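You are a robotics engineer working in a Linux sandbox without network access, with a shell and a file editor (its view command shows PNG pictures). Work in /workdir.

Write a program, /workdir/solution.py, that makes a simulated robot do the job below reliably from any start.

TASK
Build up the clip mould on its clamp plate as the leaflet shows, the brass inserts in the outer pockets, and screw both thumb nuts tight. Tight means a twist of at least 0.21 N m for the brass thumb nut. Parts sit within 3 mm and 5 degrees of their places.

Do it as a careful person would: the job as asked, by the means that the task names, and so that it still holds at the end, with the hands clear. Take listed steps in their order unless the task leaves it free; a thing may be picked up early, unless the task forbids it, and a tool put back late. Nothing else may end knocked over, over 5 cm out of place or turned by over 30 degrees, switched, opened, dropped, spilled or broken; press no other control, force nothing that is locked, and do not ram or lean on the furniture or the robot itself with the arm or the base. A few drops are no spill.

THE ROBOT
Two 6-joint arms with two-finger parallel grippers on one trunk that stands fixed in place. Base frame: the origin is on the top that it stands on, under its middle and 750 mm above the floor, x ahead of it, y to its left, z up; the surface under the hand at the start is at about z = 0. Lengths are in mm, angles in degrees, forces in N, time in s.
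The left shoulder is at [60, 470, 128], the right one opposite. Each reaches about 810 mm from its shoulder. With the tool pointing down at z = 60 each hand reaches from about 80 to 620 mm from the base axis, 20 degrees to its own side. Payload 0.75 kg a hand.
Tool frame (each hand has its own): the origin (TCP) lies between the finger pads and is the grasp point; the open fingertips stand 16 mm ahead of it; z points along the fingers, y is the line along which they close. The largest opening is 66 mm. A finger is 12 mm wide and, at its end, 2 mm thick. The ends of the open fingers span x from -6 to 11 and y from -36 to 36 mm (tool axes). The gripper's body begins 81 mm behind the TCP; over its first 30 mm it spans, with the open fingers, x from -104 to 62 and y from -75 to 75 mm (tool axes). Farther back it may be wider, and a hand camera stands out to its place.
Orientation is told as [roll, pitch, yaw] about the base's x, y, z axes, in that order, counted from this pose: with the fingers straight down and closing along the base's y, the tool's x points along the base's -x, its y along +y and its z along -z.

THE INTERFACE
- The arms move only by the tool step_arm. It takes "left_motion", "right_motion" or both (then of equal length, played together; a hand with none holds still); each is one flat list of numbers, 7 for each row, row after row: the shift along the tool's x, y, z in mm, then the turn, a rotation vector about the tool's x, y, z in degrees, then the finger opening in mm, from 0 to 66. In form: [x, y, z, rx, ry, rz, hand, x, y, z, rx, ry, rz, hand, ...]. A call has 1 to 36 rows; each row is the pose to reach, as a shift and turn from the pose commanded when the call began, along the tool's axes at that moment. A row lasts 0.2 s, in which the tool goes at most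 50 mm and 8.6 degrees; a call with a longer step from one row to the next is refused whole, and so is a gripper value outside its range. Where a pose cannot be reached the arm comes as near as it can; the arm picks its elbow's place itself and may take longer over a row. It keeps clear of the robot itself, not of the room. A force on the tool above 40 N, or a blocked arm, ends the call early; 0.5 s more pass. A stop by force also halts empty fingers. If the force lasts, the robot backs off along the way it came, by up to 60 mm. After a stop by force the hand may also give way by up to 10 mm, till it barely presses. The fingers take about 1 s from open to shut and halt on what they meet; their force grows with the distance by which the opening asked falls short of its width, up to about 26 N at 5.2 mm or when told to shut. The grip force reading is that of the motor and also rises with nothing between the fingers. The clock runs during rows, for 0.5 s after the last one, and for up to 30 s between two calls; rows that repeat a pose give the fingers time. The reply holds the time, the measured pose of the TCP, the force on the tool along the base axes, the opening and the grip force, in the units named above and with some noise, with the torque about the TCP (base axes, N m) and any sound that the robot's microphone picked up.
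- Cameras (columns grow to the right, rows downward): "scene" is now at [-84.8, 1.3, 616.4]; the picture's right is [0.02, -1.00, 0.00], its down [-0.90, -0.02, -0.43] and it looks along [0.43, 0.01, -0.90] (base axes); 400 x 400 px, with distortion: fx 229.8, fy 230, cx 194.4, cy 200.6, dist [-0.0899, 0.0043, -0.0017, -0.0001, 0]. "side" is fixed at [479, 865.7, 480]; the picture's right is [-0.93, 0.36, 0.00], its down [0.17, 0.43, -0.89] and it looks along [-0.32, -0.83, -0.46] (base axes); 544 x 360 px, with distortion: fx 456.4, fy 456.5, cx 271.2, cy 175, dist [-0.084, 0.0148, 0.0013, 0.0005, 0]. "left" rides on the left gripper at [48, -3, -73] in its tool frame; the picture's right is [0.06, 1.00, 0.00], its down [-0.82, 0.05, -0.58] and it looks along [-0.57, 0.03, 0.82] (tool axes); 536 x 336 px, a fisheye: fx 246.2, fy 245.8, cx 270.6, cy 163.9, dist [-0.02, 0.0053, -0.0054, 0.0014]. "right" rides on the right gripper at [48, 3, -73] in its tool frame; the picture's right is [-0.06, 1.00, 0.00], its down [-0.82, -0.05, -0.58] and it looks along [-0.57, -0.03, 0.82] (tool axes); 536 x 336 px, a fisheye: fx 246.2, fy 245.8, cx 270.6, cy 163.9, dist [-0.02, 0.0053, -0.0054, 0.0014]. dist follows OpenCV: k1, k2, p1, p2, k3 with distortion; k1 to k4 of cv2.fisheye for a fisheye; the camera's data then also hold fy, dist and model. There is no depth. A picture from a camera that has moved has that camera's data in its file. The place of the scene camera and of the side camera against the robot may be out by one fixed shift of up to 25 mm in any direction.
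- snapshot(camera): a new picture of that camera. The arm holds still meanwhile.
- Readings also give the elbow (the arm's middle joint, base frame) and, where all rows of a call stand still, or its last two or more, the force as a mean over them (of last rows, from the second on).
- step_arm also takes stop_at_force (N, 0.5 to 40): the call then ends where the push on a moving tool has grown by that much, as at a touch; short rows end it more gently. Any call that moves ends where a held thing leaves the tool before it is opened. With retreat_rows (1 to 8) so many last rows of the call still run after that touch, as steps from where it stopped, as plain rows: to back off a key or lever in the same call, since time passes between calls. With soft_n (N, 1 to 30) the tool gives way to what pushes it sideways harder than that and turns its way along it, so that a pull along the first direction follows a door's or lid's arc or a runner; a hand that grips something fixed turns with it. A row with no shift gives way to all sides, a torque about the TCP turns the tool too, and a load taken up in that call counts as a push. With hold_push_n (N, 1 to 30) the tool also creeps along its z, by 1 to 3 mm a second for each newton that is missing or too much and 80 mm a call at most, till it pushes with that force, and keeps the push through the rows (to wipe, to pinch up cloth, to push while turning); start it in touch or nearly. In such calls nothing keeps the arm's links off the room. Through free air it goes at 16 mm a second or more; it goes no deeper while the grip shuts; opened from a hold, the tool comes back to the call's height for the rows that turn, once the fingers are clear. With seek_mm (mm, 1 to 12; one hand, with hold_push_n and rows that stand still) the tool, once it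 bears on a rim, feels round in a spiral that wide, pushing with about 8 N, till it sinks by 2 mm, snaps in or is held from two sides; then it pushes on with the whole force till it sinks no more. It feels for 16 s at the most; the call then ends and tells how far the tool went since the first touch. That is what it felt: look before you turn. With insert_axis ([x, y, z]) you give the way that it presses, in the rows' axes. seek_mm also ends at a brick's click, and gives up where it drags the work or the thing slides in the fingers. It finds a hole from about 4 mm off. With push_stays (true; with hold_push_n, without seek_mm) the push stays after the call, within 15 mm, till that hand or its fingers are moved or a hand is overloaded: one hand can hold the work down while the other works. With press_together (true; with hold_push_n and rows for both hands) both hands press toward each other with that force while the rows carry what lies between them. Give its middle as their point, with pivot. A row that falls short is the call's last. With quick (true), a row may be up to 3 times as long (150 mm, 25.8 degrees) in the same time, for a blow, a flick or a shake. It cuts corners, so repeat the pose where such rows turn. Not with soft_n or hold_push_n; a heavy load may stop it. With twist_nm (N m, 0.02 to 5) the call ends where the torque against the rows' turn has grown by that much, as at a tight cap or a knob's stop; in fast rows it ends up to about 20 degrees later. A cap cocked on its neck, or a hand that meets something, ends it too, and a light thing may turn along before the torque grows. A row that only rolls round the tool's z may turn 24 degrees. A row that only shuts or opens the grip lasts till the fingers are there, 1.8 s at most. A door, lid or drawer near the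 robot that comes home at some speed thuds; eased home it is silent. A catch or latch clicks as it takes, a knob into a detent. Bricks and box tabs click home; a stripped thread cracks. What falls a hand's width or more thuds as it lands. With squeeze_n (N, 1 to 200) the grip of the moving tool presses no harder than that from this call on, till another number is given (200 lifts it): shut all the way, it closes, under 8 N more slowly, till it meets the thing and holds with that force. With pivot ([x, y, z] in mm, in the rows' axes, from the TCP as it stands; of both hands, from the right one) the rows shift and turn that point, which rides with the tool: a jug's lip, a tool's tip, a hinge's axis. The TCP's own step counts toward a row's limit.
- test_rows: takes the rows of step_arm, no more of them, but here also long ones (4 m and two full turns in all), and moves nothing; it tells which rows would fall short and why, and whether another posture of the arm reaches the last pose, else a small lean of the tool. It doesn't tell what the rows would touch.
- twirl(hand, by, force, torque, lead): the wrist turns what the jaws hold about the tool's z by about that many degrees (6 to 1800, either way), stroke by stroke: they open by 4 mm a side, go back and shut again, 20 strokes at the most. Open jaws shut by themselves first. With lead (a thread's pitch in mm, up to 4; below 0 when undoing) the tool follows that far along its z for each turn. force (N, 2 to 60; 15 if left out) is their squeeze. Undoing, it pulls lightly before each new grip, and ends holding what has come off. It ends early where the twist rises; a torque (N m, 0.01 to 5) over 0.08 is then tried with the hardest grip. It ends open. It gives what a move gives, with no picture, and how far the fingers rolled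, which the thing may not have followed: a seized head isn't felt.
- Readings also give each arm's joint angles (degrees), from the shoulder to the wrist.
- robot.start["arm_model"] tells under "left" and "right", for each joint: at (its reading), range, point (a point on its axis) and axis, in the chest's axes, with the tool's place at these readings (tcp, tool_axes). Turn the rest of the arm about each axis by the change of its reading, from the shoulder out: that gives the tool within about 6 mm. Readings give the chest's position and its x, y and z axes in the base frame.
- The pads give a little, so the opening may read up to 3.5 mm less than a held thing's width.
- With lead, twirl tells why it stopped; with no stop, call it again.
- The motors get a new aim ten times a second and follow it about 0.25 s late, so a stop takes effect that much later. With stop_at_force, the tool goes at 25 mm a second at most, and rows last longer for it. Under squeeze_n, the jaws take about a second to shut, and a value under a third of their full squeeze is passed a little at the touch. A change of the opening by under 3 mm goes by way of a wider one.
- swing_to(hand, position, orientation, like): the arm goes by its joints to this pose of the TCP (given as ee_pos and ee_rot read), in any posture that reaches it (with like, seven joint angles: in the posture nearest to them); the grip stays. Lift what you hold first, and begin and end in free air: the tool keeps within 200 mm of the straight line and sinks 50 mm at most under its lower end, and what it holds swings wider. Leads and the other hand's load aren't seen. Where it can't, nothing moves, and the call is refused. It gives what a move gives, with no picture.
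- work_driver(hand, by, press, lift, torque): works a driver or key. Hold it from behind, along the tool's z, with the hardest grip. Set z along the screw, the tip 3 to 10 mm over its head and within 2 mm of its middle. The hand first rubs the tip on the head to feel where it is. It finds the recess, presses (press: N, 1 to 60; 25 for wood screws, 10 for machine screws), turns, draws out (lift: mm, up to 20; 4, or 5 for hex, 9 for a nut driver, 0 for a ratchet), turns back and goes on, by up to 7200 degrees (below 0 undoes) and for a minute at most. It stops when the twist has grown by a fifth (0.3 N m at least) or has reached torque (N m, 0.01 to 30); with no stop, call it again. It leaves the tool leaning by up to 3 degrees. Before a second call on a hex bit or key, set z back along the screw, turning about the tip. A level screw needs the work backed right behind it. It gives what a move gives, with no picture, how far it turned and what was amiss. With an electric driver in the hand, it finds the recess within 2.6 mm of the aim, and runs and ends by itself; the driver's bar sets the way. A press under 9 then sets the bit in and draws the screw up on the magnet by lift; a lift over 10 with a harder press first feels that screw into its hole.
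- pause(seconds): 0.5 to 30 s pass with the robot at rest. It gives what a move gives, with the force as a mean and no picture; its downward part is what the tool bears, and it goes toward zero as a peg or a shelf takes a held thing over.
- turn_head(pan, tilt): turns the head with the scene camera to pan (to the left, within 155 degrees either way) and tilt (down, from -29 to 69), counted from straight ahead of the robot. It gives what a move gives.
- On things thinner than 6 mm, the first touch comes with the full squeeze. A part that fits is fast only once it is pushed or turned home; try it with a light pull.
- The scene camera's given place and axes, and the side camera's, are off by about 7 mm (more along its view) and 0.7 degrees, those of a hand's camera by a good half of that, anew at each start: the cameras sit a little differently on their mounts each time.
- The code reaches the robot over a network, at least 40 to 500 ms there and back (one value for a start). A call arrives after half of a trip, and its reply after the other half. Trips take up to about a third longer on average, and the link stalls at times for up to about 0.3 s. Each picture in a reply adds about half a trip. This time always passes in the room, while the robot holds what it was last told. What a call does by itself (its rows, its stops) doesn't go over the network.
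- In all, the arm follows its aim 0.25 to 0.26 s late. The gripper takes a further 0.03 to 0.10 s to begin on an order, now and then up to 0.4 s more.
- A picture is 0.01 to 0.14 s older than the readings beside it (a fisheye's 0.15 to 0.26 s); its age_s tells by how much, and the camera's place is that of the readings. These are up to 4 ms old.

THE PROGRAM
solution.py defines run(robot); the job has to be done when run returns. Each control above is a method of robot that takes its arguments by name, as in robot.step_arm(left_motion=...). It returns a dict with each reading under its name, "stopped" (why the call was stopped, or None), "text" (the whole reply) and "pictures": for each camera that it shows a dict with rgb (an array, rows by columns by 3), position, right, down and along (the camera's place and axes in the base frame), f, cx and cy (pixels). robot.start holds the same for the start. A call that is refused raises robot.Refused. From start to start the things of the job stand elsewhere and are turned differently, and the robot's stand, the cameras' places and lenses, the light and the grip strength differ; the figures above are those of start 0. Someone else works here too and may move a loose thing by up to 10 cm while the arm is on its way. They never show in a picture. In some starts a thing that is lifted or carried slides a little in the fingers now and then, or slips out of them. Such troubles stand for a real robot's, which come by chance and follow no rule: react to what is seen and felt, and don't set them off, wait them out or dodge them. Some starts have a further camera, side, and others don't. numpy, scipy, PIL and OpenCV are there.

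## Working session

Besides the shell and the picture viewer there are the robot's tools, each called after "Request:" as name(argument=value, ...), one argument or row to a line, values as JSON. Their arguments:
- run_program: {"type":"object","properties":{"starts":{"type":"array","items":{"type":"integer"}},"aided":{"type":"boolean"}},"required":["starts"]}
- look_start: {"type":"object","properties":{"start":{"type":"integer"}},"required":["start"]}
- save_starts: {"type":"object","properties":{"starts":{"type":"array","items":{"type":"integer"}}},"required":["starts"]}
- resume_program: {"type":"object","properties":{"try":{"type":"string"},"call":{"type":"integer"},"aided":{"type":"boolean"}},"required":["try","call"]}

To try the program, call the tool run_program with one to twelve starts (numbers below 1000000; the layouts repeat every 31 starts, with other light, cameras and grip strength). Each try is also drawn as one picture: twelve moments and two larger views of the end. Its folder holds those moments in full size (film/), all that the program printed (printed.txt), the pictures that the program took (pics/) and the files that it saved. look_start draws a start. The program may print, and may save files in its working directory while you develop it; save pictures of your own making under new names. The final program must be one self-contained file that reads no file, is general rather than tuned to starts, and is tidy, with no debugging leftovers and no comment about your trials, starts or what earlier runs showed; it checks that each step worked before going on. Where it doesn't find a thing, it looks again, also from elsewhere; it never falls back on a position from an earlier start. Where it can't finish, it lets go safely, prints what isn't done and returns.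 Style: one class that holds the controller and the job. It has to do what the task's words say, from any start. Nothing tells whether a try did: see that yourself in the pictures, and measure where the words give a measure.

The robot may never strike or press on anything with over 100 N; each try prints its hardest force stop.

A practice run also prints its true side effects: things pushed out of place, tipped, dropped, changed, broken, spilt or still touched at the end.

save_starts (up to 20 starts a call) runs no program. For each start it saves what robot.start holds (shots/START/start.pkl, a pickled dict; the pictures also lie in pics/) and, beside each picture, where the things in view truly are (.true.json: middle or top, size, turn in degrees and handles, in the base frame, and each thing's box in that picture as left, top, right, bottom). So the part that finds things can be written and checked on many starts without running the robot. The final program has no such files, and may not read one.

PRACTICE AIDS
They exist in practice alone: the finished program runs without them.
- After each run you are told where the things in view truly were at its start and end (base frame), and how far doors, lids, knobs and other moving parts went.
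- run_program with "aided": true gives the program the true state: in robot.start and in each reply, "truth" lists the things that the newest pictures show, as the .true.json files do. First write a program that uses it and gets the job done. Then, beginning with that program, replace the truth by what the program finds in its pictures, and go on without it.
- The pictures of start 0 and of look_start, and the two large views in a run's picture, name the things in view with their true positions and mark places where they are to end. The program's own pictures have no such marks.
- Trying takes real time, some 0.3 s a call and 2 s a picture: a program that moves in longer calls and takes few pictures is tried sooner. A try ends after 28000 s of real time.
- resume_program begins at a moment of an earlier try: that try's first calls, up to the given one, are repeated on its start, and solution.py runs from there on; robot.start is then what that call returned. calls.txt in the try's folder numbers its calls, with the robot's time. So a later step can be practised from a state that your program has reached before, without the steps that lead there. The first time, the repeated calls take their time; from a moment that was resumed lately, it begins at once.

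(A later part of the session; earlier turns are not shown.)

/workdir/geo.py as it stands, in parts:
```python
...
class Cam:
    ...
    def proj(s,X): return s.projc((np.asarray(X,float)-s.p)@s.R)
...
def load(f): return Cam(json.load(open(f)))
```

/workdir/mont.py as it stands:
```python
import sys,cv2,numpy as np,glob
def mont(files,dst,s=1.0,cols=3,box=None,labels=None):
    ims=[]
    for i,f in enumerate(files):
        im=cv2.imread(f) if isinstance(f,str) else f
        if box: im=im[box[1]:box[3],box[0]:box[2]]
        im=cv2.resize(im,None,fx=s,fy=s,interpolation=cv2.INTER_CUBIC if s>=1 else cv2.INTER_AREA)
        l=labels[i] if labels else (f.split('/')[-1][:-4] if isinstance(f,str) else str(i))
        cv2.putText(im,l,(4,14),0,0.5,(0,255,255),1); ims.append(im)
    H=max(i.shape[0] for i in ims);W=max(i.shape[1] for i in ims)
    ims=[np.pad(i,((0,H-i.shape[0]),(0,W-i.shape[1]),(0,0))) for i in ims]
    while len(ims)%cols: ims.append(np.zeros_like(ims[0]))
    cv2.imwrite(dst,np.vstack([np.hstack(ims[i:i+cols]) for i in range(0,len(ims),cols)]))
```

View /workdir/v/a.png

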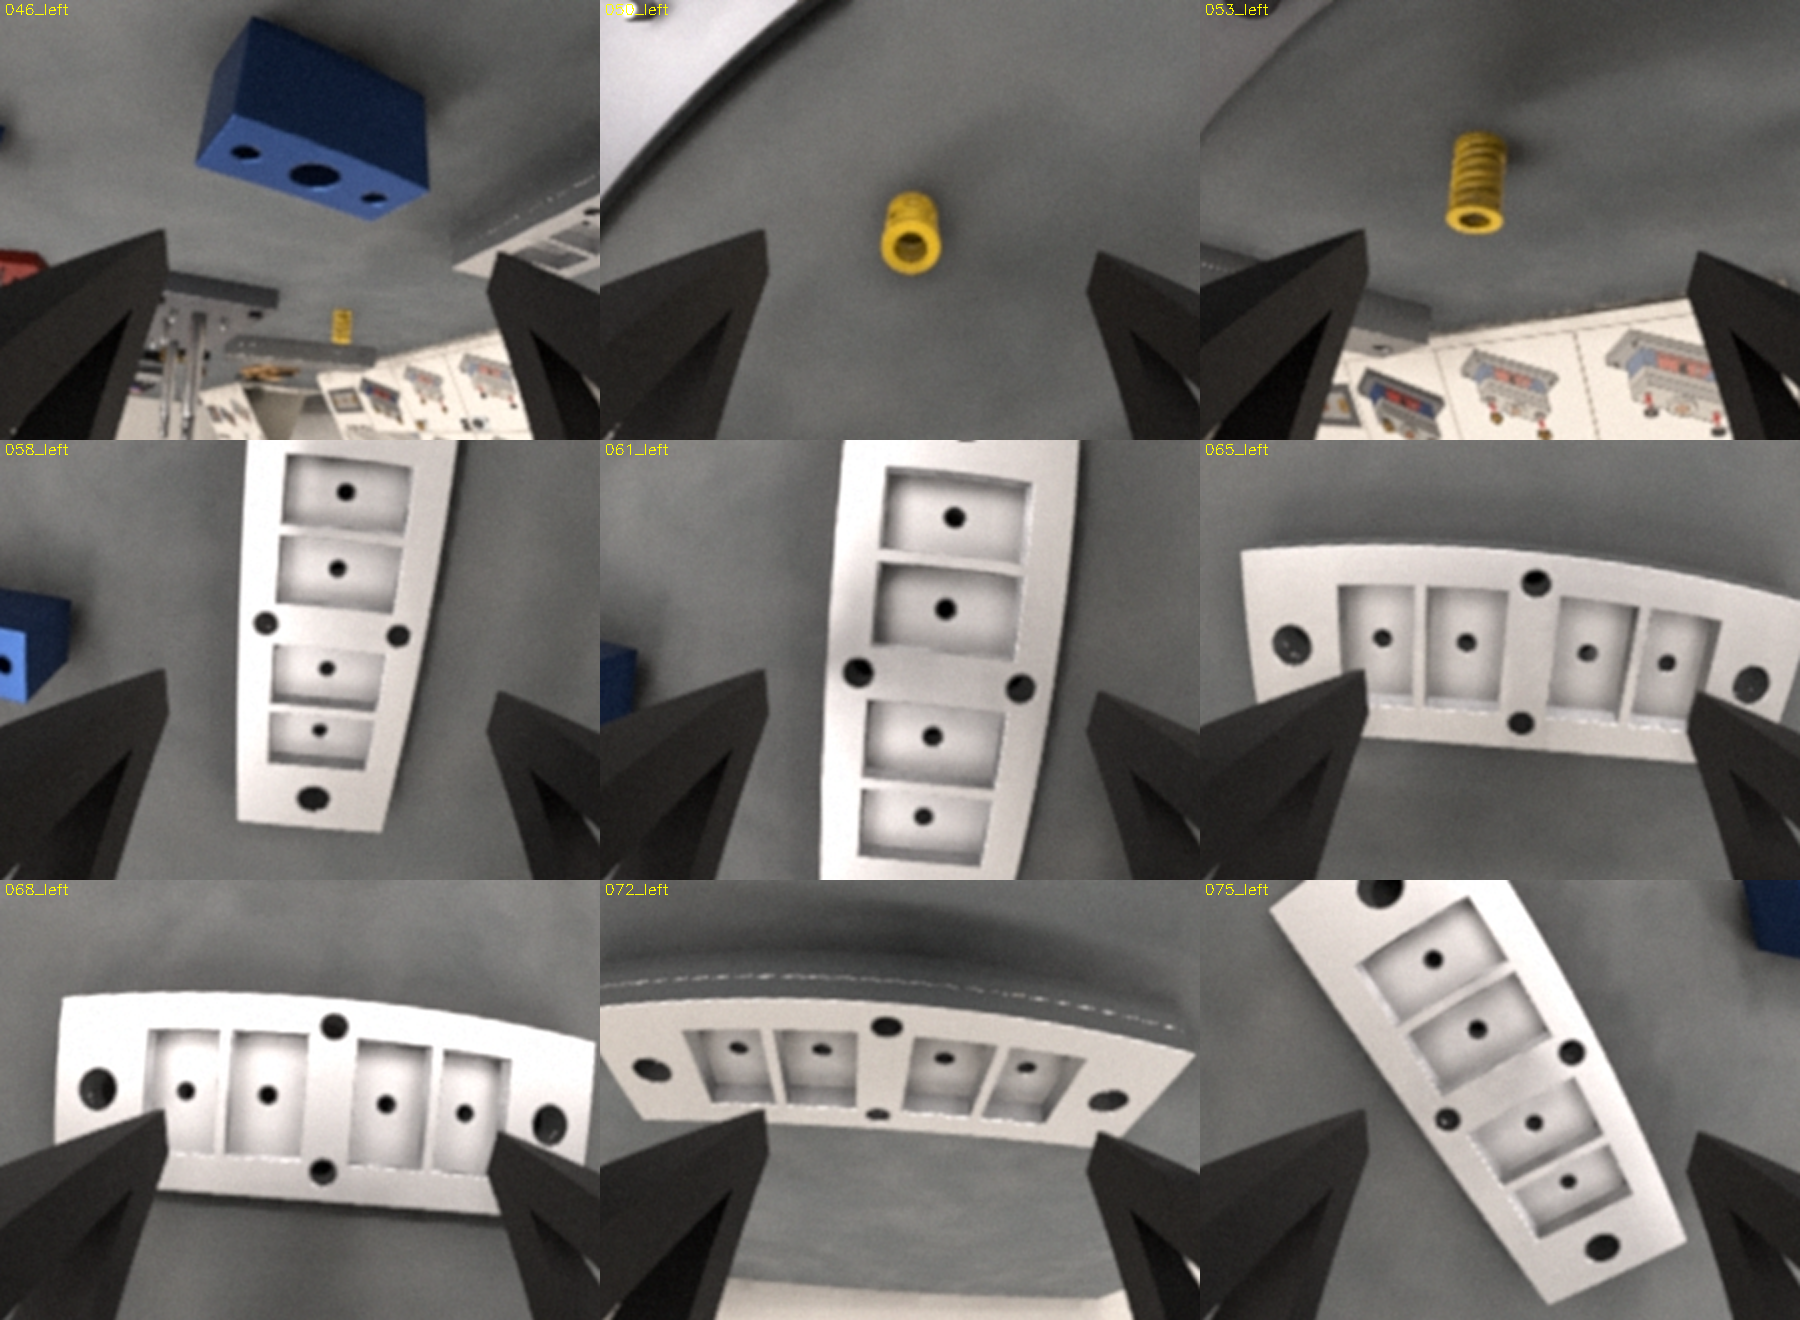

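View /workdir/v/b.png

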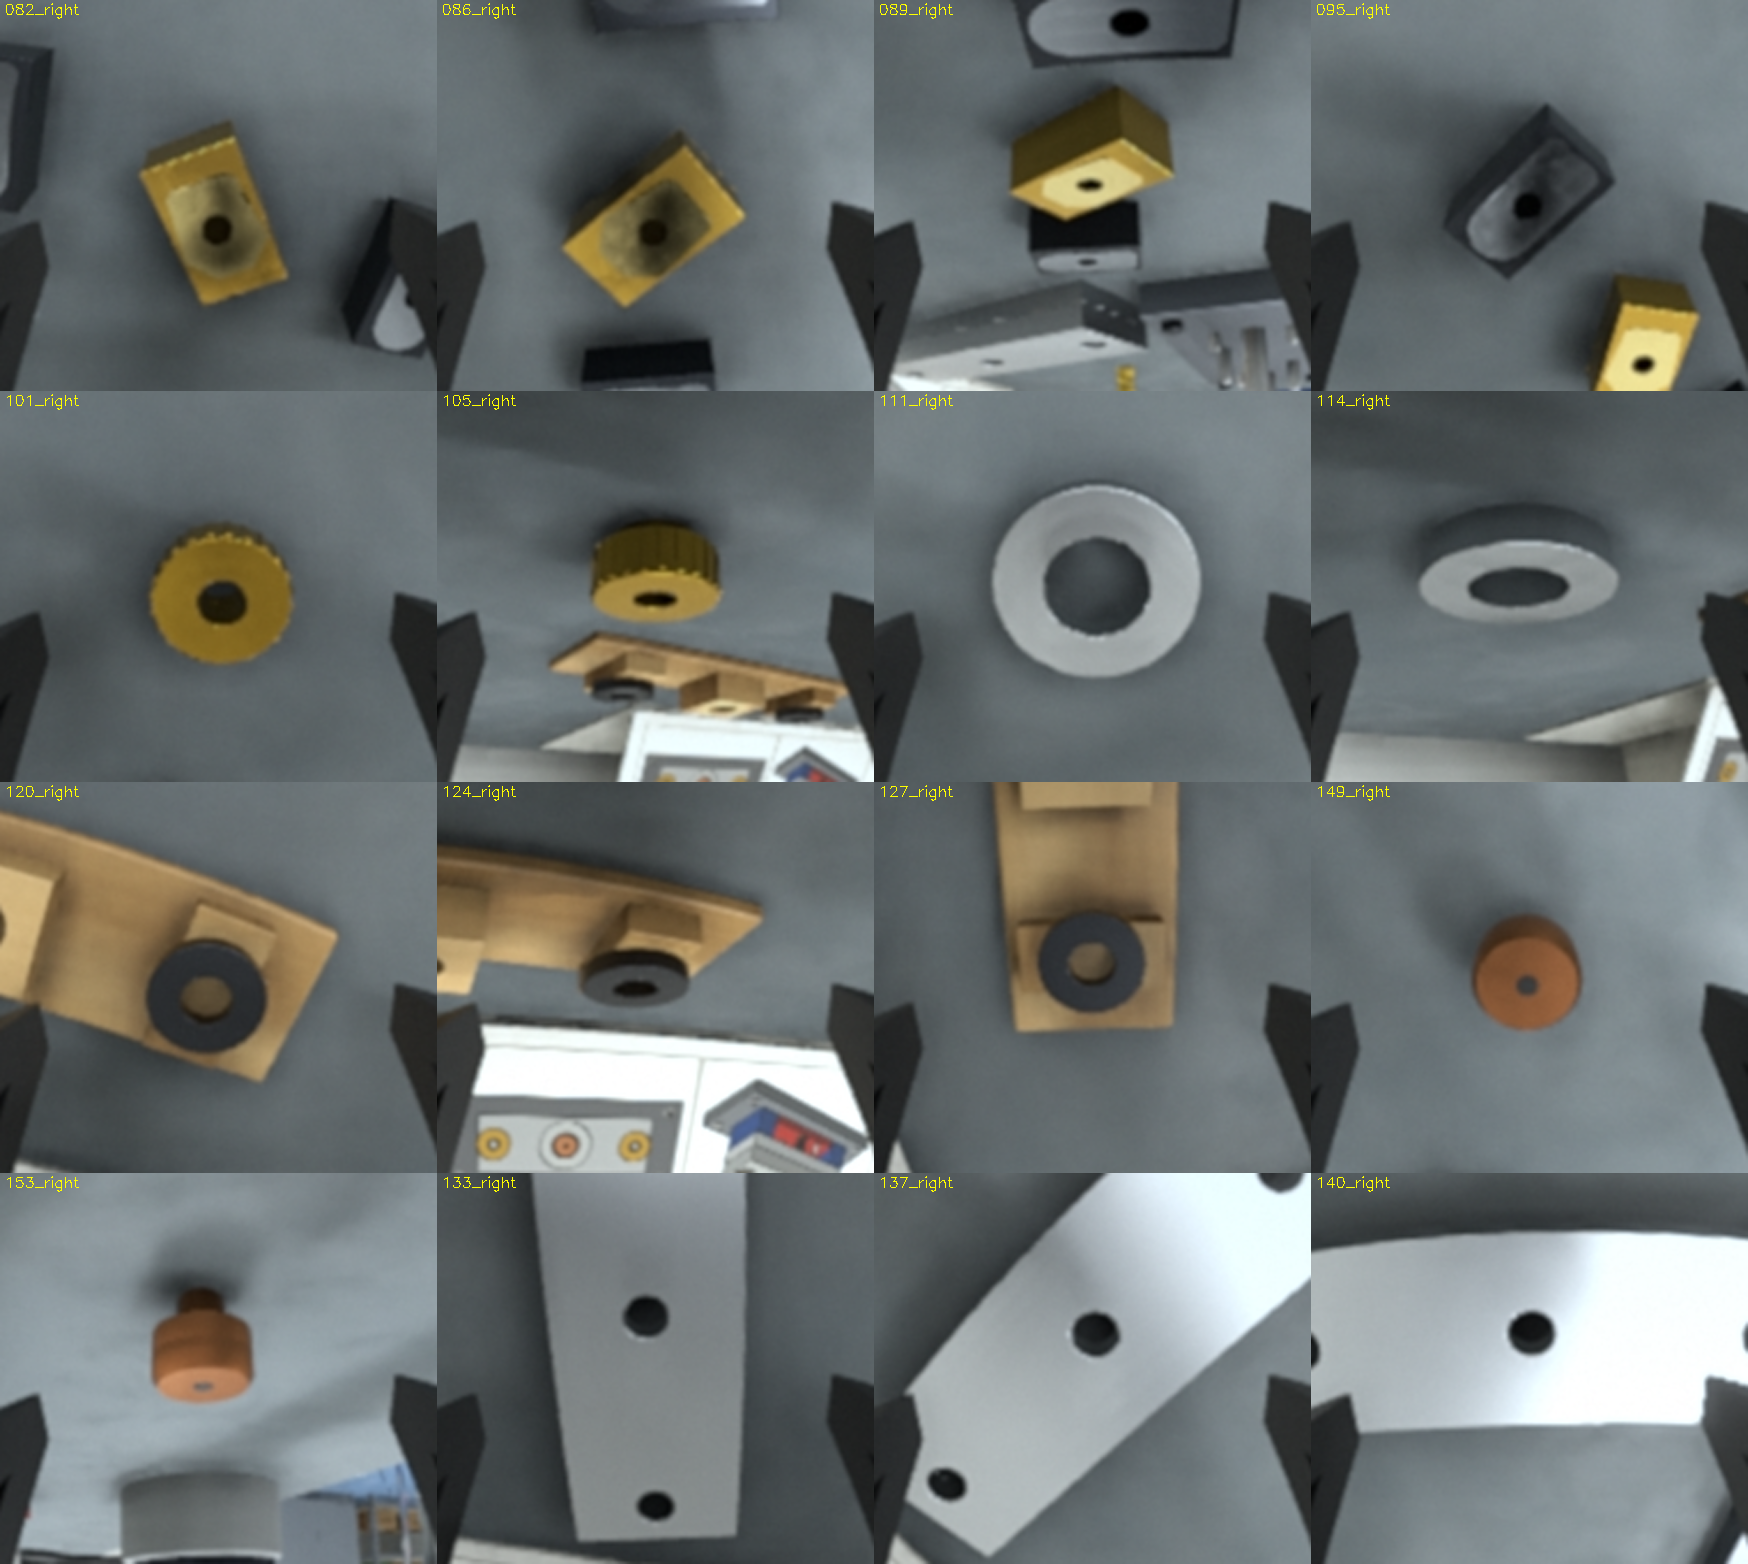

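```bash
cd /workdir; cat > click.py <<'E'
from geo import *
from scipy.optimize import least_squares
# rough bundle adjustment of clamp plate from hand-picked points
P='runs/005_start0/pics/'
obs={'004':dict(c0=(286,16),c1=(654,38),c2=(632,175),c3=(291,158),s0=(302,34),s1=(637,52),s2=(620,159),s3=(305,145),d0=(349,55),d3=(351,118),d1=(587,68),d2=(578,130),g1=(526,61),g0=(413,121),t0=(292,116),t1=(645,134)),
'018':dict(c2=(275,949),s2=(297,946),t1=(313,961),g1=(400,1002),g0=(530,1023),d3=(571,1063),d0=(523,1101),s0=(537,1141),s3=(617,1077),c0=(534,1157),c3=(637,1078),t0=(574,1180),d2=(397,903)),
'022':dict(c2=(1194,934),c3=(1578,958),c0=(1553,1091),s2=(1212,952),s3=(1560,973),d2=(1263,977),d1=(1266,1039),g1=(1329,1046),g0=(1445,988),d3=(1509,991),d0=(1497,1052),t1=(1210,1084),t0=(1565,1101)),
'011':dict(g1=(416,507),g0=(486,619),d0=(416,667),d3=(481,671),s0=(394,705),s3=(501,712),c0=(379,716),c3=(517,725),t0=(431,770))}
obs['018']['c1']=obs['018'].pop('c2');obs['018']['s1']=obs['018'].pop('s2')
off={'004':(0,0),'011':(0,442),'018':(0,884),'022':(911,884)}
def model(q):
    L,W,sx,sy,sz,dx,dy,dz,gx,gy,gz,tz=q
    # x along base y, y along base -x ; z=0 plate top
    return dict(c0=(-L,W,0),c1=(L,W,0),c2=(L,-W,0),c3=(-L,-W,0),s0=(-sx,sy,sz),s1=(sx,sy,sz),s2=(sx,-sy,sz),s3=(-sx,-sy,sz),
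     d0=(-dx,dy,dz),d1=(dx,dy,dz),d2=(dx,-dy,dz),d3=(-dx,-dy,dz),g1=(gx,gy,gz),g0=(-gx,-gy,gz),t0=(-66,0,tz),t1=(66,0,tz))
cams={k:load(P+k+'_left.json') for k in obs}
Rz=Rot.from_euler('z',90,degrees=True).as_matrix()
def res(x):
    m=model(x[:12]);r=[]
    for i,k in enumerate(obs):
        y=x[12+6*i:18+6*i];R=Rot.from_rotvec(y[3:]).as_matrix()@Rz
        for n,u in obs[k].items():
            r+=list(cams[k].proj(R@np.array(m[n])+y[:3])-((np.array(u)-off[k]+.5)/1.7-.5))
    return np.array(r)
x0=np.r_[[113,48,103,38,2,66,18,8,32,16,14,110],np.tile([280,-5,12,0,0,0],4)]
s=least_squares(res,x0,loss='soft_l1');print(s.x[:12].round(1));print(np.c_[s.x[12:].reshape(-1,6)[:,:3],np.degrees(s.x[12:].reshape(-1,6)[:,3:])].round(1));print(s.fun.round(1))
E
python3 click.py
```

```text
[108.8  45.5  96.7  34.4   4.2  66.8  19.    6.5  29.4  18.9  16.4  98.4]
[[ 2.695e+02 -2.500e+00  1.030e+01  3.000e-01 -2.800e+00  6.000e-01]
 [ 2.760e+02 -1.200e+01  1.090e+01  3.000e-01 -3.400e+00  3.000e-01]
 [ 2.717e+02 -1.470e+01  1.160e+01 -2.000e-01 -2.600e+00  6.000e-01]
 [ 2.763e+02 -6.500e+00  1.170e+01  3.000e-01 -3.100e+00  7.000e-01]]
[-0.3  1.1 -0.3  0.3 -0.4  0.3  0.6  0.5 -0.2 -0.5 -0.4 -0.2 -0.1 -0.1
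  0.5 -1.   0.5 -0.1 -0.2  0.1  0.1 -0.1  0.8 -0.  -0.5 -0.4 -0.3  0.1
 -0.3 -0.3  0.5  0.5  0.1  0.3  0.2 -0.2 -0.4  1.  -0.6 -0.4  0.2  0.1
 -0.6  0.3 -0.   0.4  0.4  0.2  0.8 -0.8  0.2 -0.3 -0.4  0.1 -0.  -0.6
  0.2 -0.2 -0.4  0.1  0.4 -0.4 -3.6  0.7 -0.3  0.   0.1 -0.2  0.2 -0.4
  0.3  0.6  0.4  0.7  0.4 -0.7 -0.1 -0.3  0.3  0.   0.2 -0.3 -0.5  0.2
  0.  -0.4 -0.6 -0.4  0.6 -0.  -0.3  0.1  0.2  0.1  0.   0.3  0.7 -0.2
 -0.9  0.2  0.2  0.2]
```

```bash
cd /workdir; python3 -c "
from mont import *
F=['runs/005_start0/pics/%s_right.png'%n for n in ('164','166','169','171','173')]+['runs/004_start0/pics/004_right.png']
ims=[(255*(cv2.imread(f)/255.)**0.6).astype(np.uint8) for f in F]
mont(ims,'v/a.png',1.7,2,(0,60,536,336))
"
```

```text
(no output)
```

View /workdir/v/a.png

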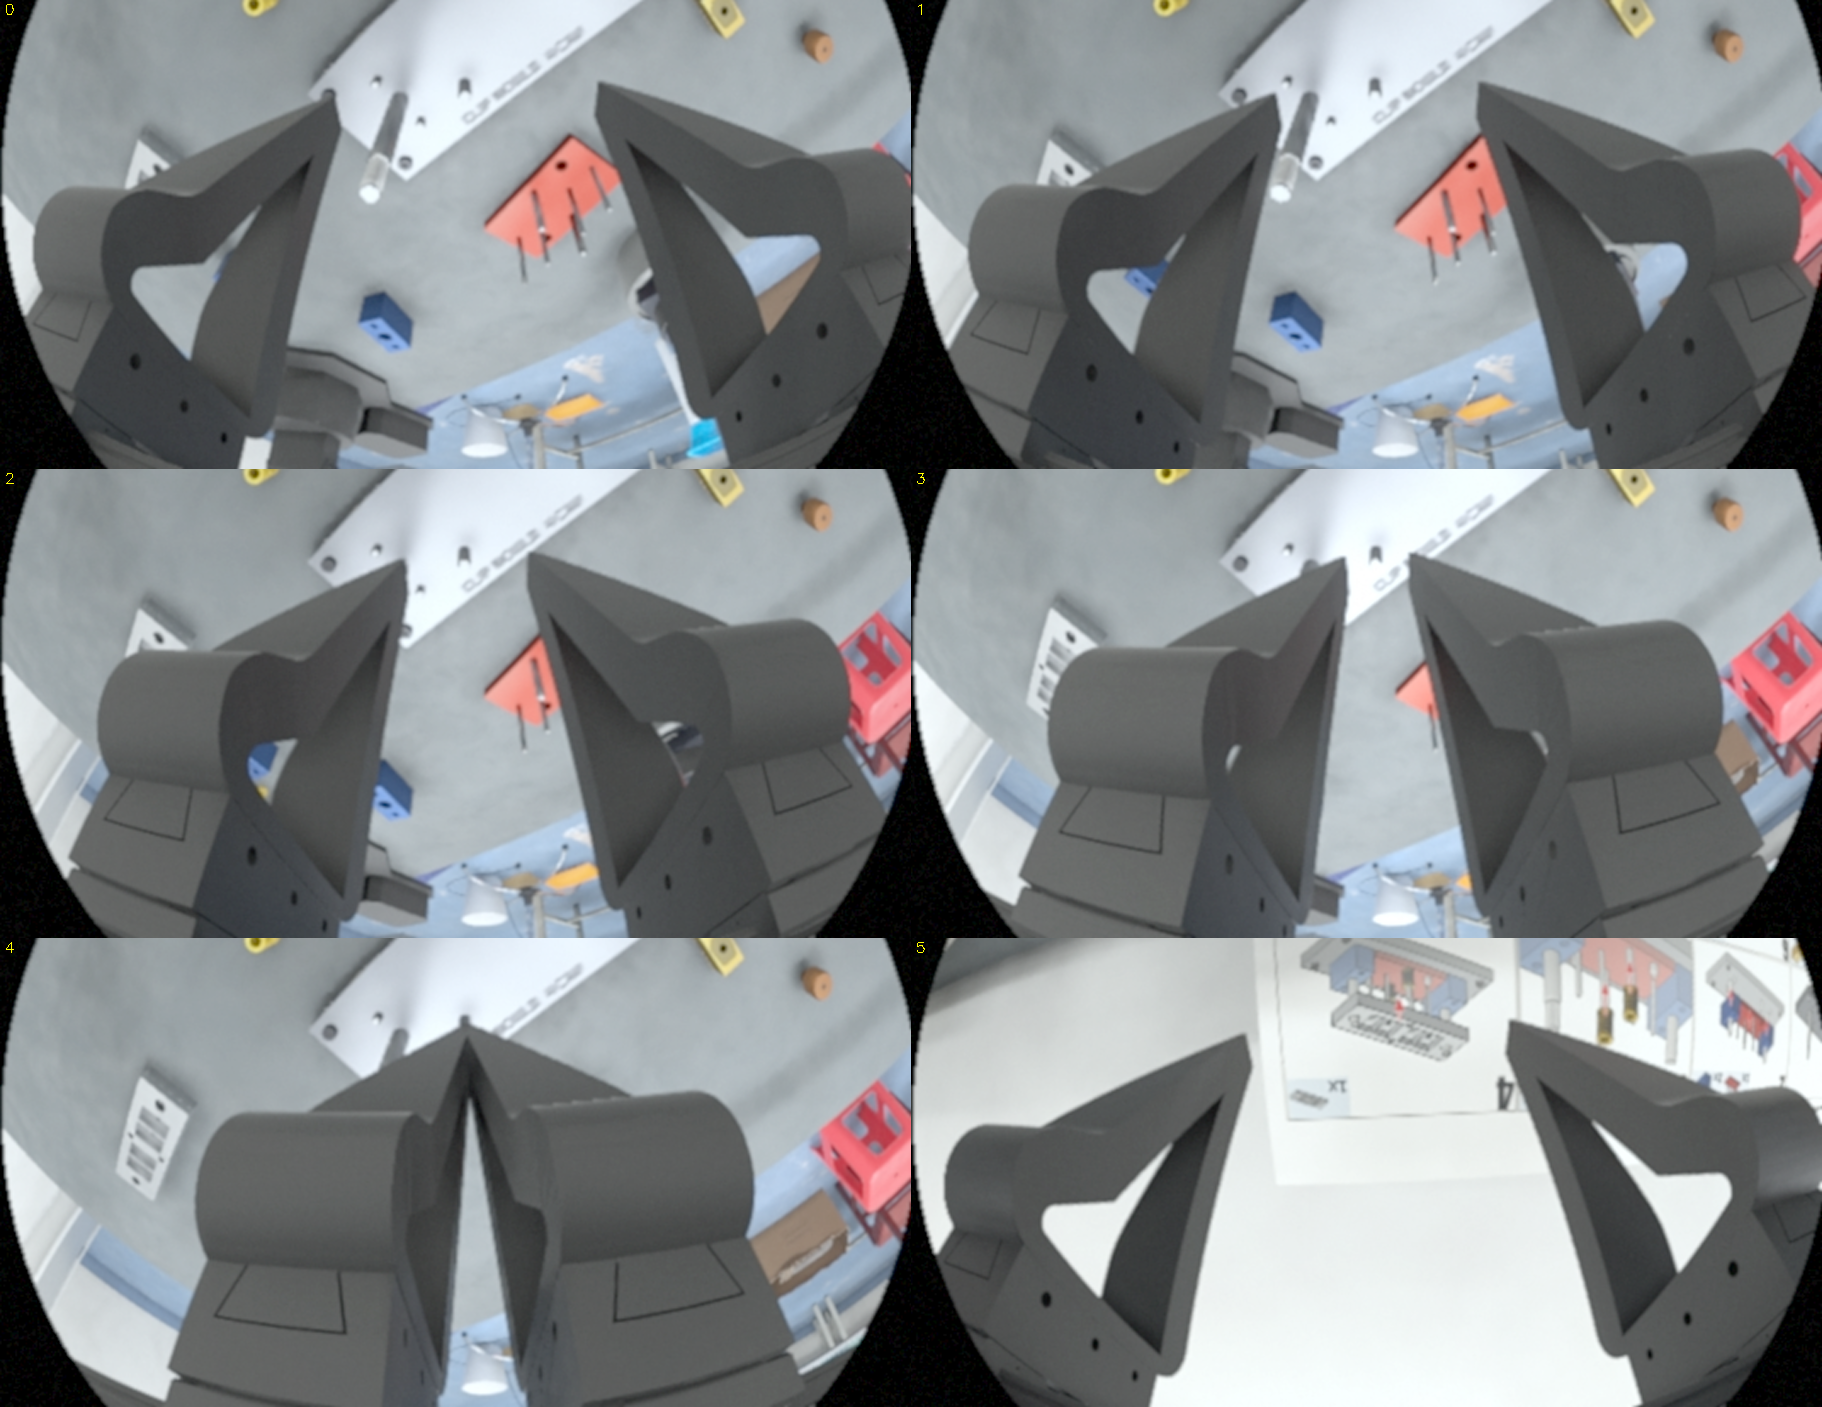

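```bash
mkdir -p /workdir/src; cd /workdir; cat > src/a_head.py <<'E'
"""Builds up the clip mould on its clamp plate and tightens both thumb nuts.

Lengths are in mm, angles in degrees unless a name says otherwise; poses are 4 x 4 matrices.
The arms are soft and their readings only roughly true, so every grasp and every fit is
steered by the hand cameras: wire models of the parts are fitted to the edges in the pictures.
"""
from types import SimpleNamespace as Record

import cv2
import numpy as np
from scipy.spatial.transform import Rotation


# ---------------------------------------------------------------- poses

def pose(position=(0, 0, 0), turn=(0, 0, 0)):
    """Pose from a position and a rotation vector."""
    T = np.eye(4)
    T[:3, :3] = cv2.Rodrigues(np.radians(np.asarray(turn, float)))[0]
    T[:3, 3] = position
    return T


def upright(x, y, z=0.0, yaw=0.0):
    return pose((x, y, z), (0, 0, yaw))


def inverse(T):
    out = np.eye(4)
    out[:3, :3] = T[:3, :3].T
    out[:3, 3] = -T[:3, :3].T @ T[:3, 3]
    return out


def twist(T):
    """Position and rotation vector of a pose, as six numbers."""
    return np.r_[T[:3, 3], Rotation.from_matrix(T[:3, :3]).as_rotvec(degrees=True)]


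def moved(T, points):
    return np.asarray(points, float) @ T[:3, :3].T + T[:3, 3]


def yaw_of(T):
    return np.degrees(np.arctan2(T[1, 0], T[0, 0]))


def tilt_of(T):
    return np.degrees(np.arccos(np.clip(abs(T[2, 2]), 0, 1)))


def wrap(angle, period=360.0):
    return (angle + period / 2) % period - period / 2


def unit(v):
    return v / (np.linalg.norm(v, axis=-1, keepdims=True) + 1e-12)


DOWN = pose(turn=(0, 180, 0))

E
cat > src/b_cam.py <<'E'

# ---------------------------------------------------------------- cameras

def make_view(picture):
    """A picture with its lens, its reported pose and its colour channels."""
    T = np.eye(4)
    u, _, vt = np.linalg.svd(np.array([picture["right"], picture["down"], picture["along"]], float).T)
    T[:3, :3], T[:3, 3] = u @ vt, picture["position"]
    rgb = np.asarray(picture["rgb"], np.float32)
    view = Record(T=T, rgb=rgb, f=np.array([picture["f"], picture.get("fy", picture["f"])], float),
                  c=np.array([picture["cx"], picture["cy"]], float),
                  k=np.r_[np.asarray(picture.get("dist", []), float), np.zeros(5)],
                  fisheye=picture.get("model") == "fisheye", clear=np.ones(rgb.shape[:2], np.uint8))
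    if view.fisheye:
        rows, cols = np.indices(rgb.shape[:2])
        view.clear[np.hypot(cols - view.c[0], rows - view.c[1]) > 0.475 * rgb.shape[1]] = 0
    balance(view)
    return view


def balance(view, where=None):
    """Sets the channels (light, red-green, yellow-blue) so that the mat is a neutral 100."""
    pixels = view.rgb[(view.clear if where is None else where) > 0][::7]
    light = pixels.mean(1)
    grey = pixels[(np.ptp(pixels, axis=1) < 0.3 * light) & (light > 55) & (light < 200)]
    mat = np.median(grey if len(grey) > 100 else pixels, axis=0)
    r, g, b = cv2.split(view.rgb * (100 / np.maximum(mat, 20)).astype(np.float32))
    view.chan = cv2.merge([(r + g + b) / 3, r - g, (r + g) / 2 - b])


def project(view, points):
    """Pixels of points that are given in the camera's frame."""
    x, y, z = points[..., 0], points[..., 1], points[..., 2]
    k = view.k
    if view.fisheye:
        r = np.hypot(x, y) + 1e-9
        t = np.arctan2(r, z)
        s = np.minimum(t * t, 2.0)
        g = t * (1 + s * (k[0] + s * (k[1] + s * (k[2] + s * k[3])))) / r
        return np.stack([x * g, y * g], -1) * view.f + view.c
    z = np.maximum(z, 1e-3)
    x, y = x / z, y / z
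    s = np.minimum(x * x + y * y, 3.0)
    g = 1 + s * (k[0] + s * (k[1] + s * k[4]))
    return np.stack([x * g + 2 * k[2] * x * y + k[3] * (s + 2 * x * x),
                     y * g + k[2] * (s + 2 * y * y) + 2 * k[3] * x * y], -1) * view.f + view.c


def rays(view, pixels):
    """Unit directions, in the camera's frame, of pixels."""
    pixels = np.asarray(pixels, float)
    ideal = (pixels - view.c) / view.f
    for _ in range(12):
        if view.fisheye:
            t = np.linalg.norm(ideal, axis=-1, keepdims=True) + 1e-9
            ray = np.concatenate([ideal / t * np.sin(t), np.cos(t)], -1)
        else:
            ray = np.concatenate([ideal, np.ones_like(ideal[..., :1])], -1)
        ideal = ideal + (pixels - project(view, ray)) / view.f
    return unit(ray)


def on_level(view, camera, pixels, z):
    """Where the rays through pixels meet the level z."""
    ray = rays(view, pixels) @ camera[:3, :3].T
    return camera[:3, 3] + ray * ((z - camera[2, 3]) / np.minimum(ray[..., 2], -1e-3))[..., None]


def lookup(image, pixels):
    return cv2.remap(image, pixels[..., 0].astype(np.float32), pixels[..., 1].astype(np.float32),
                     cv2.INTER_LINEAR, borderMode=cv2.BORDER_REPLICATE)


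def in_sight(view, pixels, margin=3):
    rows, cols = view.clear.shape
    u, v = pixels[..., 0], pixels[..., 1]
    inside = (u > margin) & (u < cols - 1 - margin) & (v > margin) & (v < rows - 1 - margin)
    return inside & (view.clear[np.clip(v + 0.5, 0, rows - 1).astype(int),
                                np.clip(u + 0.5, 0, cols - 1).astype(int)] > 0)

E
cat > src/c_fit.py <<'E'

# ---------------------------------------------------------------- wire models
# A model is a list of items. An edge point is a row of: place (3), direction along the edge (3),
# direction across it to the side that is expected darker (3), whether that is known, and weight.

def line(a, b, dark=None, weight=1.0, step=2.5):
    a, b = np.asarray(a, float), np.asarray(b, float)
    length = np.linalg.norm(b - a)
    count = max(2, int(length / step))
    rows = np.zeros((count, 11))
    rows[:, :3] = a + (b - a) * np.linspace(1.2 / length, 1 - 1.2 / length, count)[:, None]
    rows[:, 3:6] = (b - a) / length
    rows[:, 6:10] = 0 if dark is None else (*dark, 1)
    rows[:, 10] = weight
    return [Record(edge=rows)]


def circle(x, y, z, radius, dark=0, weight=1.0):
    """dark: +1 where the outside is darker, -1 where the inside is, 0 where unknown."""
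    a = np.linspace(0, 2 * np.pi, int(np.clip(radius * 4, 12, 56)), endpoint=False)
    out = np.c_[np.cos(a), np.sin(a), 0 * a]
    return [Record(edge=np.c_[out * radius + (x, y, z), -out[:, 1], out[:, 0], 0 * a, out * dark,
                              np.full_like(a, abs(dark)), np.full_like(a, weight)])]


def frame(x, y, z, length, width, dark=0, weight=1.0, step=2.5):
    corners = np.array([(1, 1), (-1, 1), (-1, -1), (1, -1), (1, 1)]) * (length / 2, width / 2) + (x, y)
    outs = [(0, 1, 0), (-1, 0, 0), (0, -1, 0), (1, 0, 0)]
    return [item for a, b, out in zip(corners, corners[1:], outs)
            for item in line((*a, z), (*b, z), np.multiply(out, dark) if dark else None, weight, step)]


def block(length, width, low, high, dark=0, foot=0.5, step=2.5):
    """A box on the z axis; foot weighs its lower edges against those of its top."""
    items = [Record(box=np.array([(-length / 2, -width / 2, low), (length / 2, width / 2, high)]))]
    items += frame(0, 0, high, length, width, dark, 1.0, step)
    if foot:
        items += frame(0, 0, low, length, width, 0, foot, step)
        for x in (-length / 2, length / 2):
            for y in (-width / 2, width / 2):
                items += line((x, y, low), (x, y, high), None, foot, step)
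    return items


def post(x, y, radius, low, high, dark=0, top=1.0, side=0.5, foot=0.0):
    """An upright cylinder, with the weights of its top rim, its flanks and its lower rim."""
    items = [Record(post=(x, y, radius, low, high), weight=side)]
    if top:
        items += circle(x, y, high, radius, dark, top)
    if foot:
        items += circle(x, y, low, radius, 0, foot)
    return items


def model(items):
    """Packs items for fitting."""
    edges = [item.edge for item in items if hasattr(item, "edge")]
    posts = [(*item.post, item.weight) for item in items if hasattr(item, "post")]
    return Record(edges=np.vstack(edges), group=np.repeat(np.arange(len(edges)), [len(e) for e in edges]),
                  boxes=[item.box for item in items if hasattr(item, "box")], posts=posts)


def hidden(shape, points, eye, grow=-0.2):
    """Which points (in the shape's frame) the shape hides from the eye."""
    ray = eye - points
    ray[np.abs(ray) < 1e-9] = 1e-9
    out = np.zeros(len(points), bool)
    for low, high in shape.boxes:
        a, b = (low - grow - points) / ray, (high + grow - points) / ray
        out |= np.maximum(np.minimum(a, b).max(1), 0) < np.minimum(np.maximum(a, b).min(1), 1)
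    square = (ray[:, :2] ** 2).sum(1)
    for x, y, radius, low, high, _ in shape.posts:
        off = points[:, :2] - (x, y)
        mid = -(off * ray[:, :2]).sum(1) / square
        half = np.sqrt(np.maximum(mid ** 2 - ((off ** 2).sum(1) - (radius + grow) ** 2) / square, 0))
        a, b = (low - grow - points[:, 2]) / ray[:, 2], (high + grow - points[:, 2]) / ray[:, 2]
        out |= (np.maximum(np.maximum(mid - half, np.minimum(a, b)), 0)
                < np.minimum(np.minimum(mid + half, np.maximum(a, b)), 1))
    return out


def outline(view, shape, T, others=()):
    """The edge points of a shape at T (camera frame) that can be seen; others are (shape, pose) in the way."""
    eye = inverse(T)[:3, 3]
    rows, groups = [shape.edges], [shape.group]
    for x, y, radius, low, high, weight in shape.posts:
        off = eye[:2] - (x, y)
        if weight and np.hypot(*off) > 1.5 * radius and high - low > 3:
            for side in (-1, 1):
                a = np.arctan2(off[1], off[0]) + side * np.arccos(radius / np.hypot(*off))
                foot = (x + radius * np.cos(a), y + radius * np.sin(a))
                rows.append(line((*foot, low), (*foot, high), None, weight)[0].edge)
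                groups.append(np.full(len(rows[-1]), 1000 + len(rows)))
    rows, groups = np.vstack(rows), np.concatenate(groups)
    points = moved(T, rows[:, :3])
    pixels = project(view, points)
    keep = in_sight(view, pixels) & (points[:, 2] > 5)
    keep[keep] = ~hidden(shape, rows[keep, :3], eye)
    for other, place in others:
        back = inverse(place)
        keep[keep] = ~hidden(other, moved(back, points[keep]), back[:3, 3], 1.0)
    rows, groups, points, pixels = rows[keep], groups[keep], points[keep], pixels[keep]
    along = project(view, points + 0.1 * rows[:, 3:6] @ T[:3, :3].T) - pixels
    size = np.linalg.norm(along, axis=1) * 10 * np.linalg.norm(points, axis=1) / view.f[0]
    along = unit(along)
    normal = np.c_[-along[:, 1], along[:, 0]]
    across = project(view, points + 0.1 * rows[:, 6:9] @ T[:3, :3].T) - pixels
    normal[(across * normal).sum(1) < 0] *= -1
    weight = rows[:, 10] * np.clip(size * 1.5, 0, 1)
    if 0 < len(rows) < 1500:
        gap = pixels[:, None] - pixels[None]
        crowded = ((np.abs((gap * normal[:, None]).sum(2)) < 2.2) & (np.abs((gap * along[:, None]).sum(2)) < 3)
                   & (groups[:, None] != groups[None]) & (rows[:, 10][None] >= rows[:, 10][:, None])).any(1)
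        weight[crowded] *= 0.3
    return Record(points=rows[:, :3], pixels=pixels, normal=normal, signed=rows[:, 9] > 0, weight=weight)


def edge_strength(view, seen, offsets):
    """How much of a fitting edge lies at each offset along the normal of each edge point."""
    along = np.c_[-seen.normal[:, 1], seen.normal[:, 0]]
    pad = np.r_[offsets[0] + np.arange(-4, 0) / 2, offsets, offsets[-1] + np.arange(1, 5) / 2]
    grid = seen.pixels[:, None] + pad[None, :, None] * seen.normal[:, None]
    profile = sum(lookup(view.chan, grid + s * along[:, None]) for s in (-1, 0, 1)) / 3
    taps = np.arange(-4, 5) / 2
    taps = taps * np.exp(-taps ** 2 / 1.1)
    taps /= (taps * np.arange(-4, 5) / 2).sum()
    slope = sum(t * profile[:, i:i + len(offsets)] for i, t in enumerate(taps))
    light = np.where(seen.signed[:, None], np.minimum(slope[..., 0], 0), slope[..., 0])
    strength = np.sqrt(light ** 2 + 0.6 * (slope[..., 1:] ** 2).sum(2))
    return strength * in_sight(view, grid[:, 4:-4], 1)


def edge_candidates(view, seen, reach):
    """Offsets and merits of the four best edges near each edge point."""
    offsets = np.arange(-reach, reach + 0.1, 0.5)
    s = edge_strength(view, seen, offsets)
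    left, mid, right = s[:, :-2], s[:, 1:-1], s[:, 2:]
    peak = (mid > left) & (mid >= right) & (mid > 2.5) & (left > 0) & (right > 0)
    where = offsets[1:-1] + 0.25 * (left - right) / np.minimum(left - 2 * mid + right, -1e-6)
    merit = peak * np.minimum(mid / 8, 1) * (mid / (s.max(1, keepdims=True) + 1e-6)) ** 0.5
    best = np.argsort(-merit, axis=1)[:, :4]
    return np.take_along_axis(where, best, 1), np.take_along_axis(merit, best, 1)


def pixel_jacobian(view, seen, T):
    """How each edge point moves along its normal with the six numbers of a small move of the shape."""
    base = project(view, moved(T, seen.points))
    columns = []
    for step in np.eye(6) * 0.01:
        shifted = project(view, moved(T @ pose(step[:3], step[3:]), seen.points))
        columns.append(((shifted - base) * seen.normal).sum(1) / 0.01)
    return np.array(columns).T


def fit(view, shape, start, spread, others=(), reaches=(6, 3, 2), prior=None):
    """Fits a shape's pose in the camera's frame to the edges in a view.

    spread holds the six standard deviations about the prior pose (the start, if none is given),
    or their covariance. The result has the pose, its covariance, and the share of the visible
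    outline that was found.
    """
    spread = np.asarray(spread, float)
    stiffness = np.linalg.inv(np.diag(spread ** 2) if spread.ndim == 1 else spread)
    prior = start if prior is None else prior
    T, result = start, Record(T=start, cov=np.linalg.inv(stiffness), share=0.0, count=0.0, rms=9.0)
    for reach in reaches:
        seen = outline(view, shape, T, others)
        if len(seen.points) < 8:
            return result
        where, merit = edge_candidates(view, seen, reach)
        J, off, step = pixel_jacobian(view, seen, T), twist(inverse(prior) @ T), np.zeros(6)
        for scale in np.geomspace(max(0.6 * reach, 1.0), max(0.2 * reach, 0.7), 6):
            miss = where - (J @ step)[:, None]
            vote = merit / (1 + (miss / scale) ** 2) ** 2
            pick = vote.argmax(1)[:, None]
            miss, vote = np.take_along_axis(miss, pick, 1)[:, 0], np.take_along_axis(vote, pick, 1)[:, 0]
            w = vote * seen.weight / scale ** 2
            H = J.T @ (J * w[:, None]) + stiffness
            step = step + np.linalg.solve(H, J.T @ (w * miss) - stiffness @ (off + step))
        T = T @ pose(step[:3], step[3:])
        good = seen.weight * (np.abs(miss) < 1.0) * (vote > 0.08)
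        result = Record(T=T, cov=np.linalg.inv(H), share=good.sum() / seen.weight.sum(), count=good.sum(),
                        rms=np.sqrt((good * miss ** 2).sum() / max(good.sum(), 1e-6)))
    return result

E
cat > dev.py <<'E'
import sys,glob,json,pickle,os
def _load():
    src=''.join(open(f).read() for f in sorted(glob.glob('/workdir/src/[a-y]_*.py')))
    exec(compile(src,'all','exec'),globals())
_load()
from mont import mont
def pic(f):
    d=json.load(open(f[:-4]+'.json')); d['rgb']=cv2.imread(f)[...,::-1]; return d
def draw(view,items,s=3,box=None,gamma=0.8):
    im=(255*(view.rgb[...,::-1]/255.)**gamma).astype(np.uint8)
    im=im.copy(); im[view.clear==0]=(im[view.clear==0]*0.75+np.array([30,0,0])).astype(np.uint8)
    im=cv2.resize(im,None,fx=s,fy=s,interpolation=cv2.INTER_CUBIC); allp=[]
    for k,(sh,T,oth) in enumerate(items):
        o=outline(view,sh,T,oth); allp.append(o.pixels)
        for p,w in zip(o.pixels,o.weight):
            cv2.circle(im,tuple(int(round(x*16)) for x in (p+.5)*s-.5),16,[(0,255,0),(255,0,255),(255,255,0),(0,128,255)][k%4] if w>0.29 else (0,0,255),-1,cv2.LINE_AA,4)
    if box=='auto':
        p=np.vstack(allp)
        if len(p)==0: return im
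        lo=np.maximum(p.min(0)-12,0);hi=p.max(0)+12; box=[*lo,*hi]
    if box is not None: im=im[int(box[1]*s):int(box[3]*s),int(box[0]*s):int(box[2]*s)]
    return im
np.set_printoptions(precision=2,suppress=True,linewidth=170)
E
cat > fing.py <<'E'
from dev import *
from scipy.optimize import least_squares
L=pickle.load(open('runs/005_start0/log.pkl','rb'))
def tool(rep,h):
    T=np.eye(4);T[:3,:3]=Rotation.from_euler('xyz',rep[h+'_ee_rot'],degrees=True).as_matrix()@DOWN[:3,:3];T[:3,3]=rep[h+'_ee_pos'];return T
for h in ('left','right'):
    M=[]
    for i,(t,r) in enumerate(L):
        if t=='snap' and h in r['pictures']:
            M.append(twist(inverse(tool(L[i-1][1],h))@make_view(r['pictures'][h]).T))
    print(h,np.mean(M,0),np.std(M,0))
    if h=='right': C=pose(np.mean(M,0)[:3],np.mean(M,0)[3:])
v=make_view(pic('runs/005_start0/pics/164_right.png'))
off={66:(0,0),50:(911,0),30:(0,469),15:(911,469),0:(0,938)}
F={'A':{66:[(334,93),(600,83)],50:[(1276,94),(1481,82)],30:[(405,559),(530,552)],15:[(1345,557),(1413,553)]},
'B':{66:[(341,128),(597,115)],50:[(1279,127),(1477,116)],30:[(406,598),(528,588)]},
'C':{66:[(272,420),(690,410)],50:[(1222,425),(1562,414)],30:[(360,905),(612,893)],15:[(1312,910),(1475,905)]},
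'h1':{66:[(135,361),(822,331)],50:[(1091,373),(1688,346)],30:[(252,856),(706,835)],15:[(1229,863),(1553,848)]},
'h3':{66:[(224,438),(739,416)],50:[(1176,447),(1609,429)],30:[(325,925),(639,913)]},
'bumpin':{30:[(262,652),(690,630)],15:[(1235,648),(1530,632)],0:[(410,1112),(535,1105)]},
'bumpout':{30:[(140,653),(795,620)],15:[(1085,647),(1668,621)],0:[(235,1113),(700,1091)]},
'notch':{66:[(200,196),(755,167)],50:[(1150,194),(1635,166)],30:[(303,660),(640,641)],15:[(1270,657),(1505,643)],0:[(432,1125),(513,1120)]},
'low':{30:[(108,777),(843,745)],15:[(1059,784),(1716,752)],0:[(208,1261),(745,1237)]}}
for n,o in F.items():
    def res(x):
        r=[]
        for op,ps in o.items():
            for sg,p in zip((-1,1),ps):
                r+=list(project(v,moved(inverse(C),[x[0],x[3]+sg*(x[1]+op/2),x[2]]))-((np.array(p)-off[op]+.5)/1.7-.5+(0,60)))
        return r
    s=least_squares(res,[0,0,-10,0]);print(n,s.x,np.std(s.fun))
E
python3 fing.py
```

```text
left [ 47.37  -3.08 -73.88 -28.08 -26.47  83.58] [0.4  0.34 0.18 0.06 0.05 0.04]
right [ 47.02   2.75 -73.37 -26.84 -28.49  90.17] [0.36 0.73 0.31 0.05 0.06 0.02]
A [ 7.47  0.69 21.95  2.12] 0.5635659020025545
B [-2.05  0.67 21.22  1.62] 0.9179170552465118
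C [-27.42   7.38 -47.91   2.32] 1.8540014273484045
h1 [ 10.9    7.99 -57.04   2.34] 0.6169880182120858
h3 [-12.84   7.73 -57.01   2.2 ] 0.3411091962860432
bumpin [ 26.76   5.53 -43.62   2.65] 1.1717621900309056
bumpout [ 26.29  23.97 -41.64   1.72] 1.5177504571661187
notch [ 19.64   5.17 -35.43   2.86] 2.841469863766576
low [ 20.27  23.7  -55.9    2.28] 1.234466044952432
```

```bash
cd /workdir; cat > fing2.py <<'E'
exec(open('fing.py').read().split("off={")[0])
from scipy.optimize import least_squares
views=[(make_view(pic('runs/005_start0/pics/%s_right.png'%n)),op) for n,op in (('164',65.9),('161',65.9),('166',50),('169',30),('171',15.1),('173',0))]+[(make_view(pic('runs/004_start0/pics/004_right.png')),65.9)]
def fingers(q,op):
    it=[]
    for s in (-1,1):
        P=lambda x,y,z:(x,s*(y+op/2),z)
        if op>20:
            it+=line(P(q[0],q[1],q[2]),P(q[3],q[4],q[5]),(0,s,-1),step=1.2)
            it+=line(P(q[6],q[7],18),P(q[8],q[9],-40),(-1,s*1.0,0))
        it+=line(P(q[10],q[11],18),P(q[12],q[13],-10),(-1,-s*1.0,0))
    return model(it)
q=np.array([7.5,.7,21.9,-2,.7,21.2,-3,1,-24.5,6.6,8,2.5,13,16,2.1])
for reach in (8,5,3,2,2):
    rows=[];rs=[]
    for v,op in views:
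        def pix(q): 
            m=fingers(q,op);return m,inverse(C)@pose((0,q[14],0))
        m,T=pix(q); o=outline(v,m,T); wh,me=edge_candidates(v,o,reach)
        idx=[np.argmin(np.linalg.norm(m.edges[:,:3]-p,axis=1)) for p in o.points]
        J=[]
        for k in range(len(q)):
            d=q.copy();d[k]+=1e-3;m2,T2=pix(d)
            J.append(((project(v,moved(T2,m2.edges[idx,:3]))-o.pixels)*o.normal).sum(1)/1e-3 if len(m2.edges)==len(m.edges) else np.zeros(len(idx)))
        w=np.sqrt(me[:,0]/(1+(wh[:,0]/(reach/2.5))**2)**2)
        rows.append(np.array(J).T*w[:,None]);rs.append(wh[:,0]*w)
    J=np.vstack(rows);r=np.concatenate(rs)
    q=q+np.linalg.solve(J.T@J+np.eye(len(q))*0.5,J.T@r);print(q,r.std())
mont([draw(v,[(fingers(q,op),inverse(C)@pose((0,q[14],0)),())],2,(100,90,440,336)) for v,op in views[:6]],'v/a.png',0.9,3)
E
python3 fing2.py
```

```text
left [ 47.37  -3.08 -73.88 -28.08 -26.47  83.58] [0.4  0.34 0.18 0.06 0.05 0.04]
right [ 47.02   2.75 -73.37 -26.84 -28.49  90.17] [0.36 0.73 0.31 0.05 0.06 0.02]
[  7.59  -0.02  20.74  -1.97   0.07  20.81  -2.58   0.23 -24.37   6.12   9.28   0.67  14.28  14.12   1.78] 0.5417986352493362
[  7.58  -0.26  19.97  -1.97  -0.04  20.65  -2.43   0.14 -24.53   6.22   9.23   0.85  14.36  13.86   1.77] 0.2971881786830103
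[  7.55  -0.37  19.62  -1.97  -0.05  20.65  -2.37   0.12 -24.62   6.26   9.17   1.05  14.37  13.82   1.77] 0.2457935250109158
[  7.53  -0.41  19.46  -1.97  -0.06  20.64  -2.34   0.1  -24.71   6.31   9.13   1.13  14.36  13.87   1.76] 0.20379402344731912
[  7.52  -0.44  19.36  -1.97  -0.06  20.65  -2.31   0.09 -24.77   6.34   9.13   1.14  14.35  13.91   1.76] 0.20285348407752177
```

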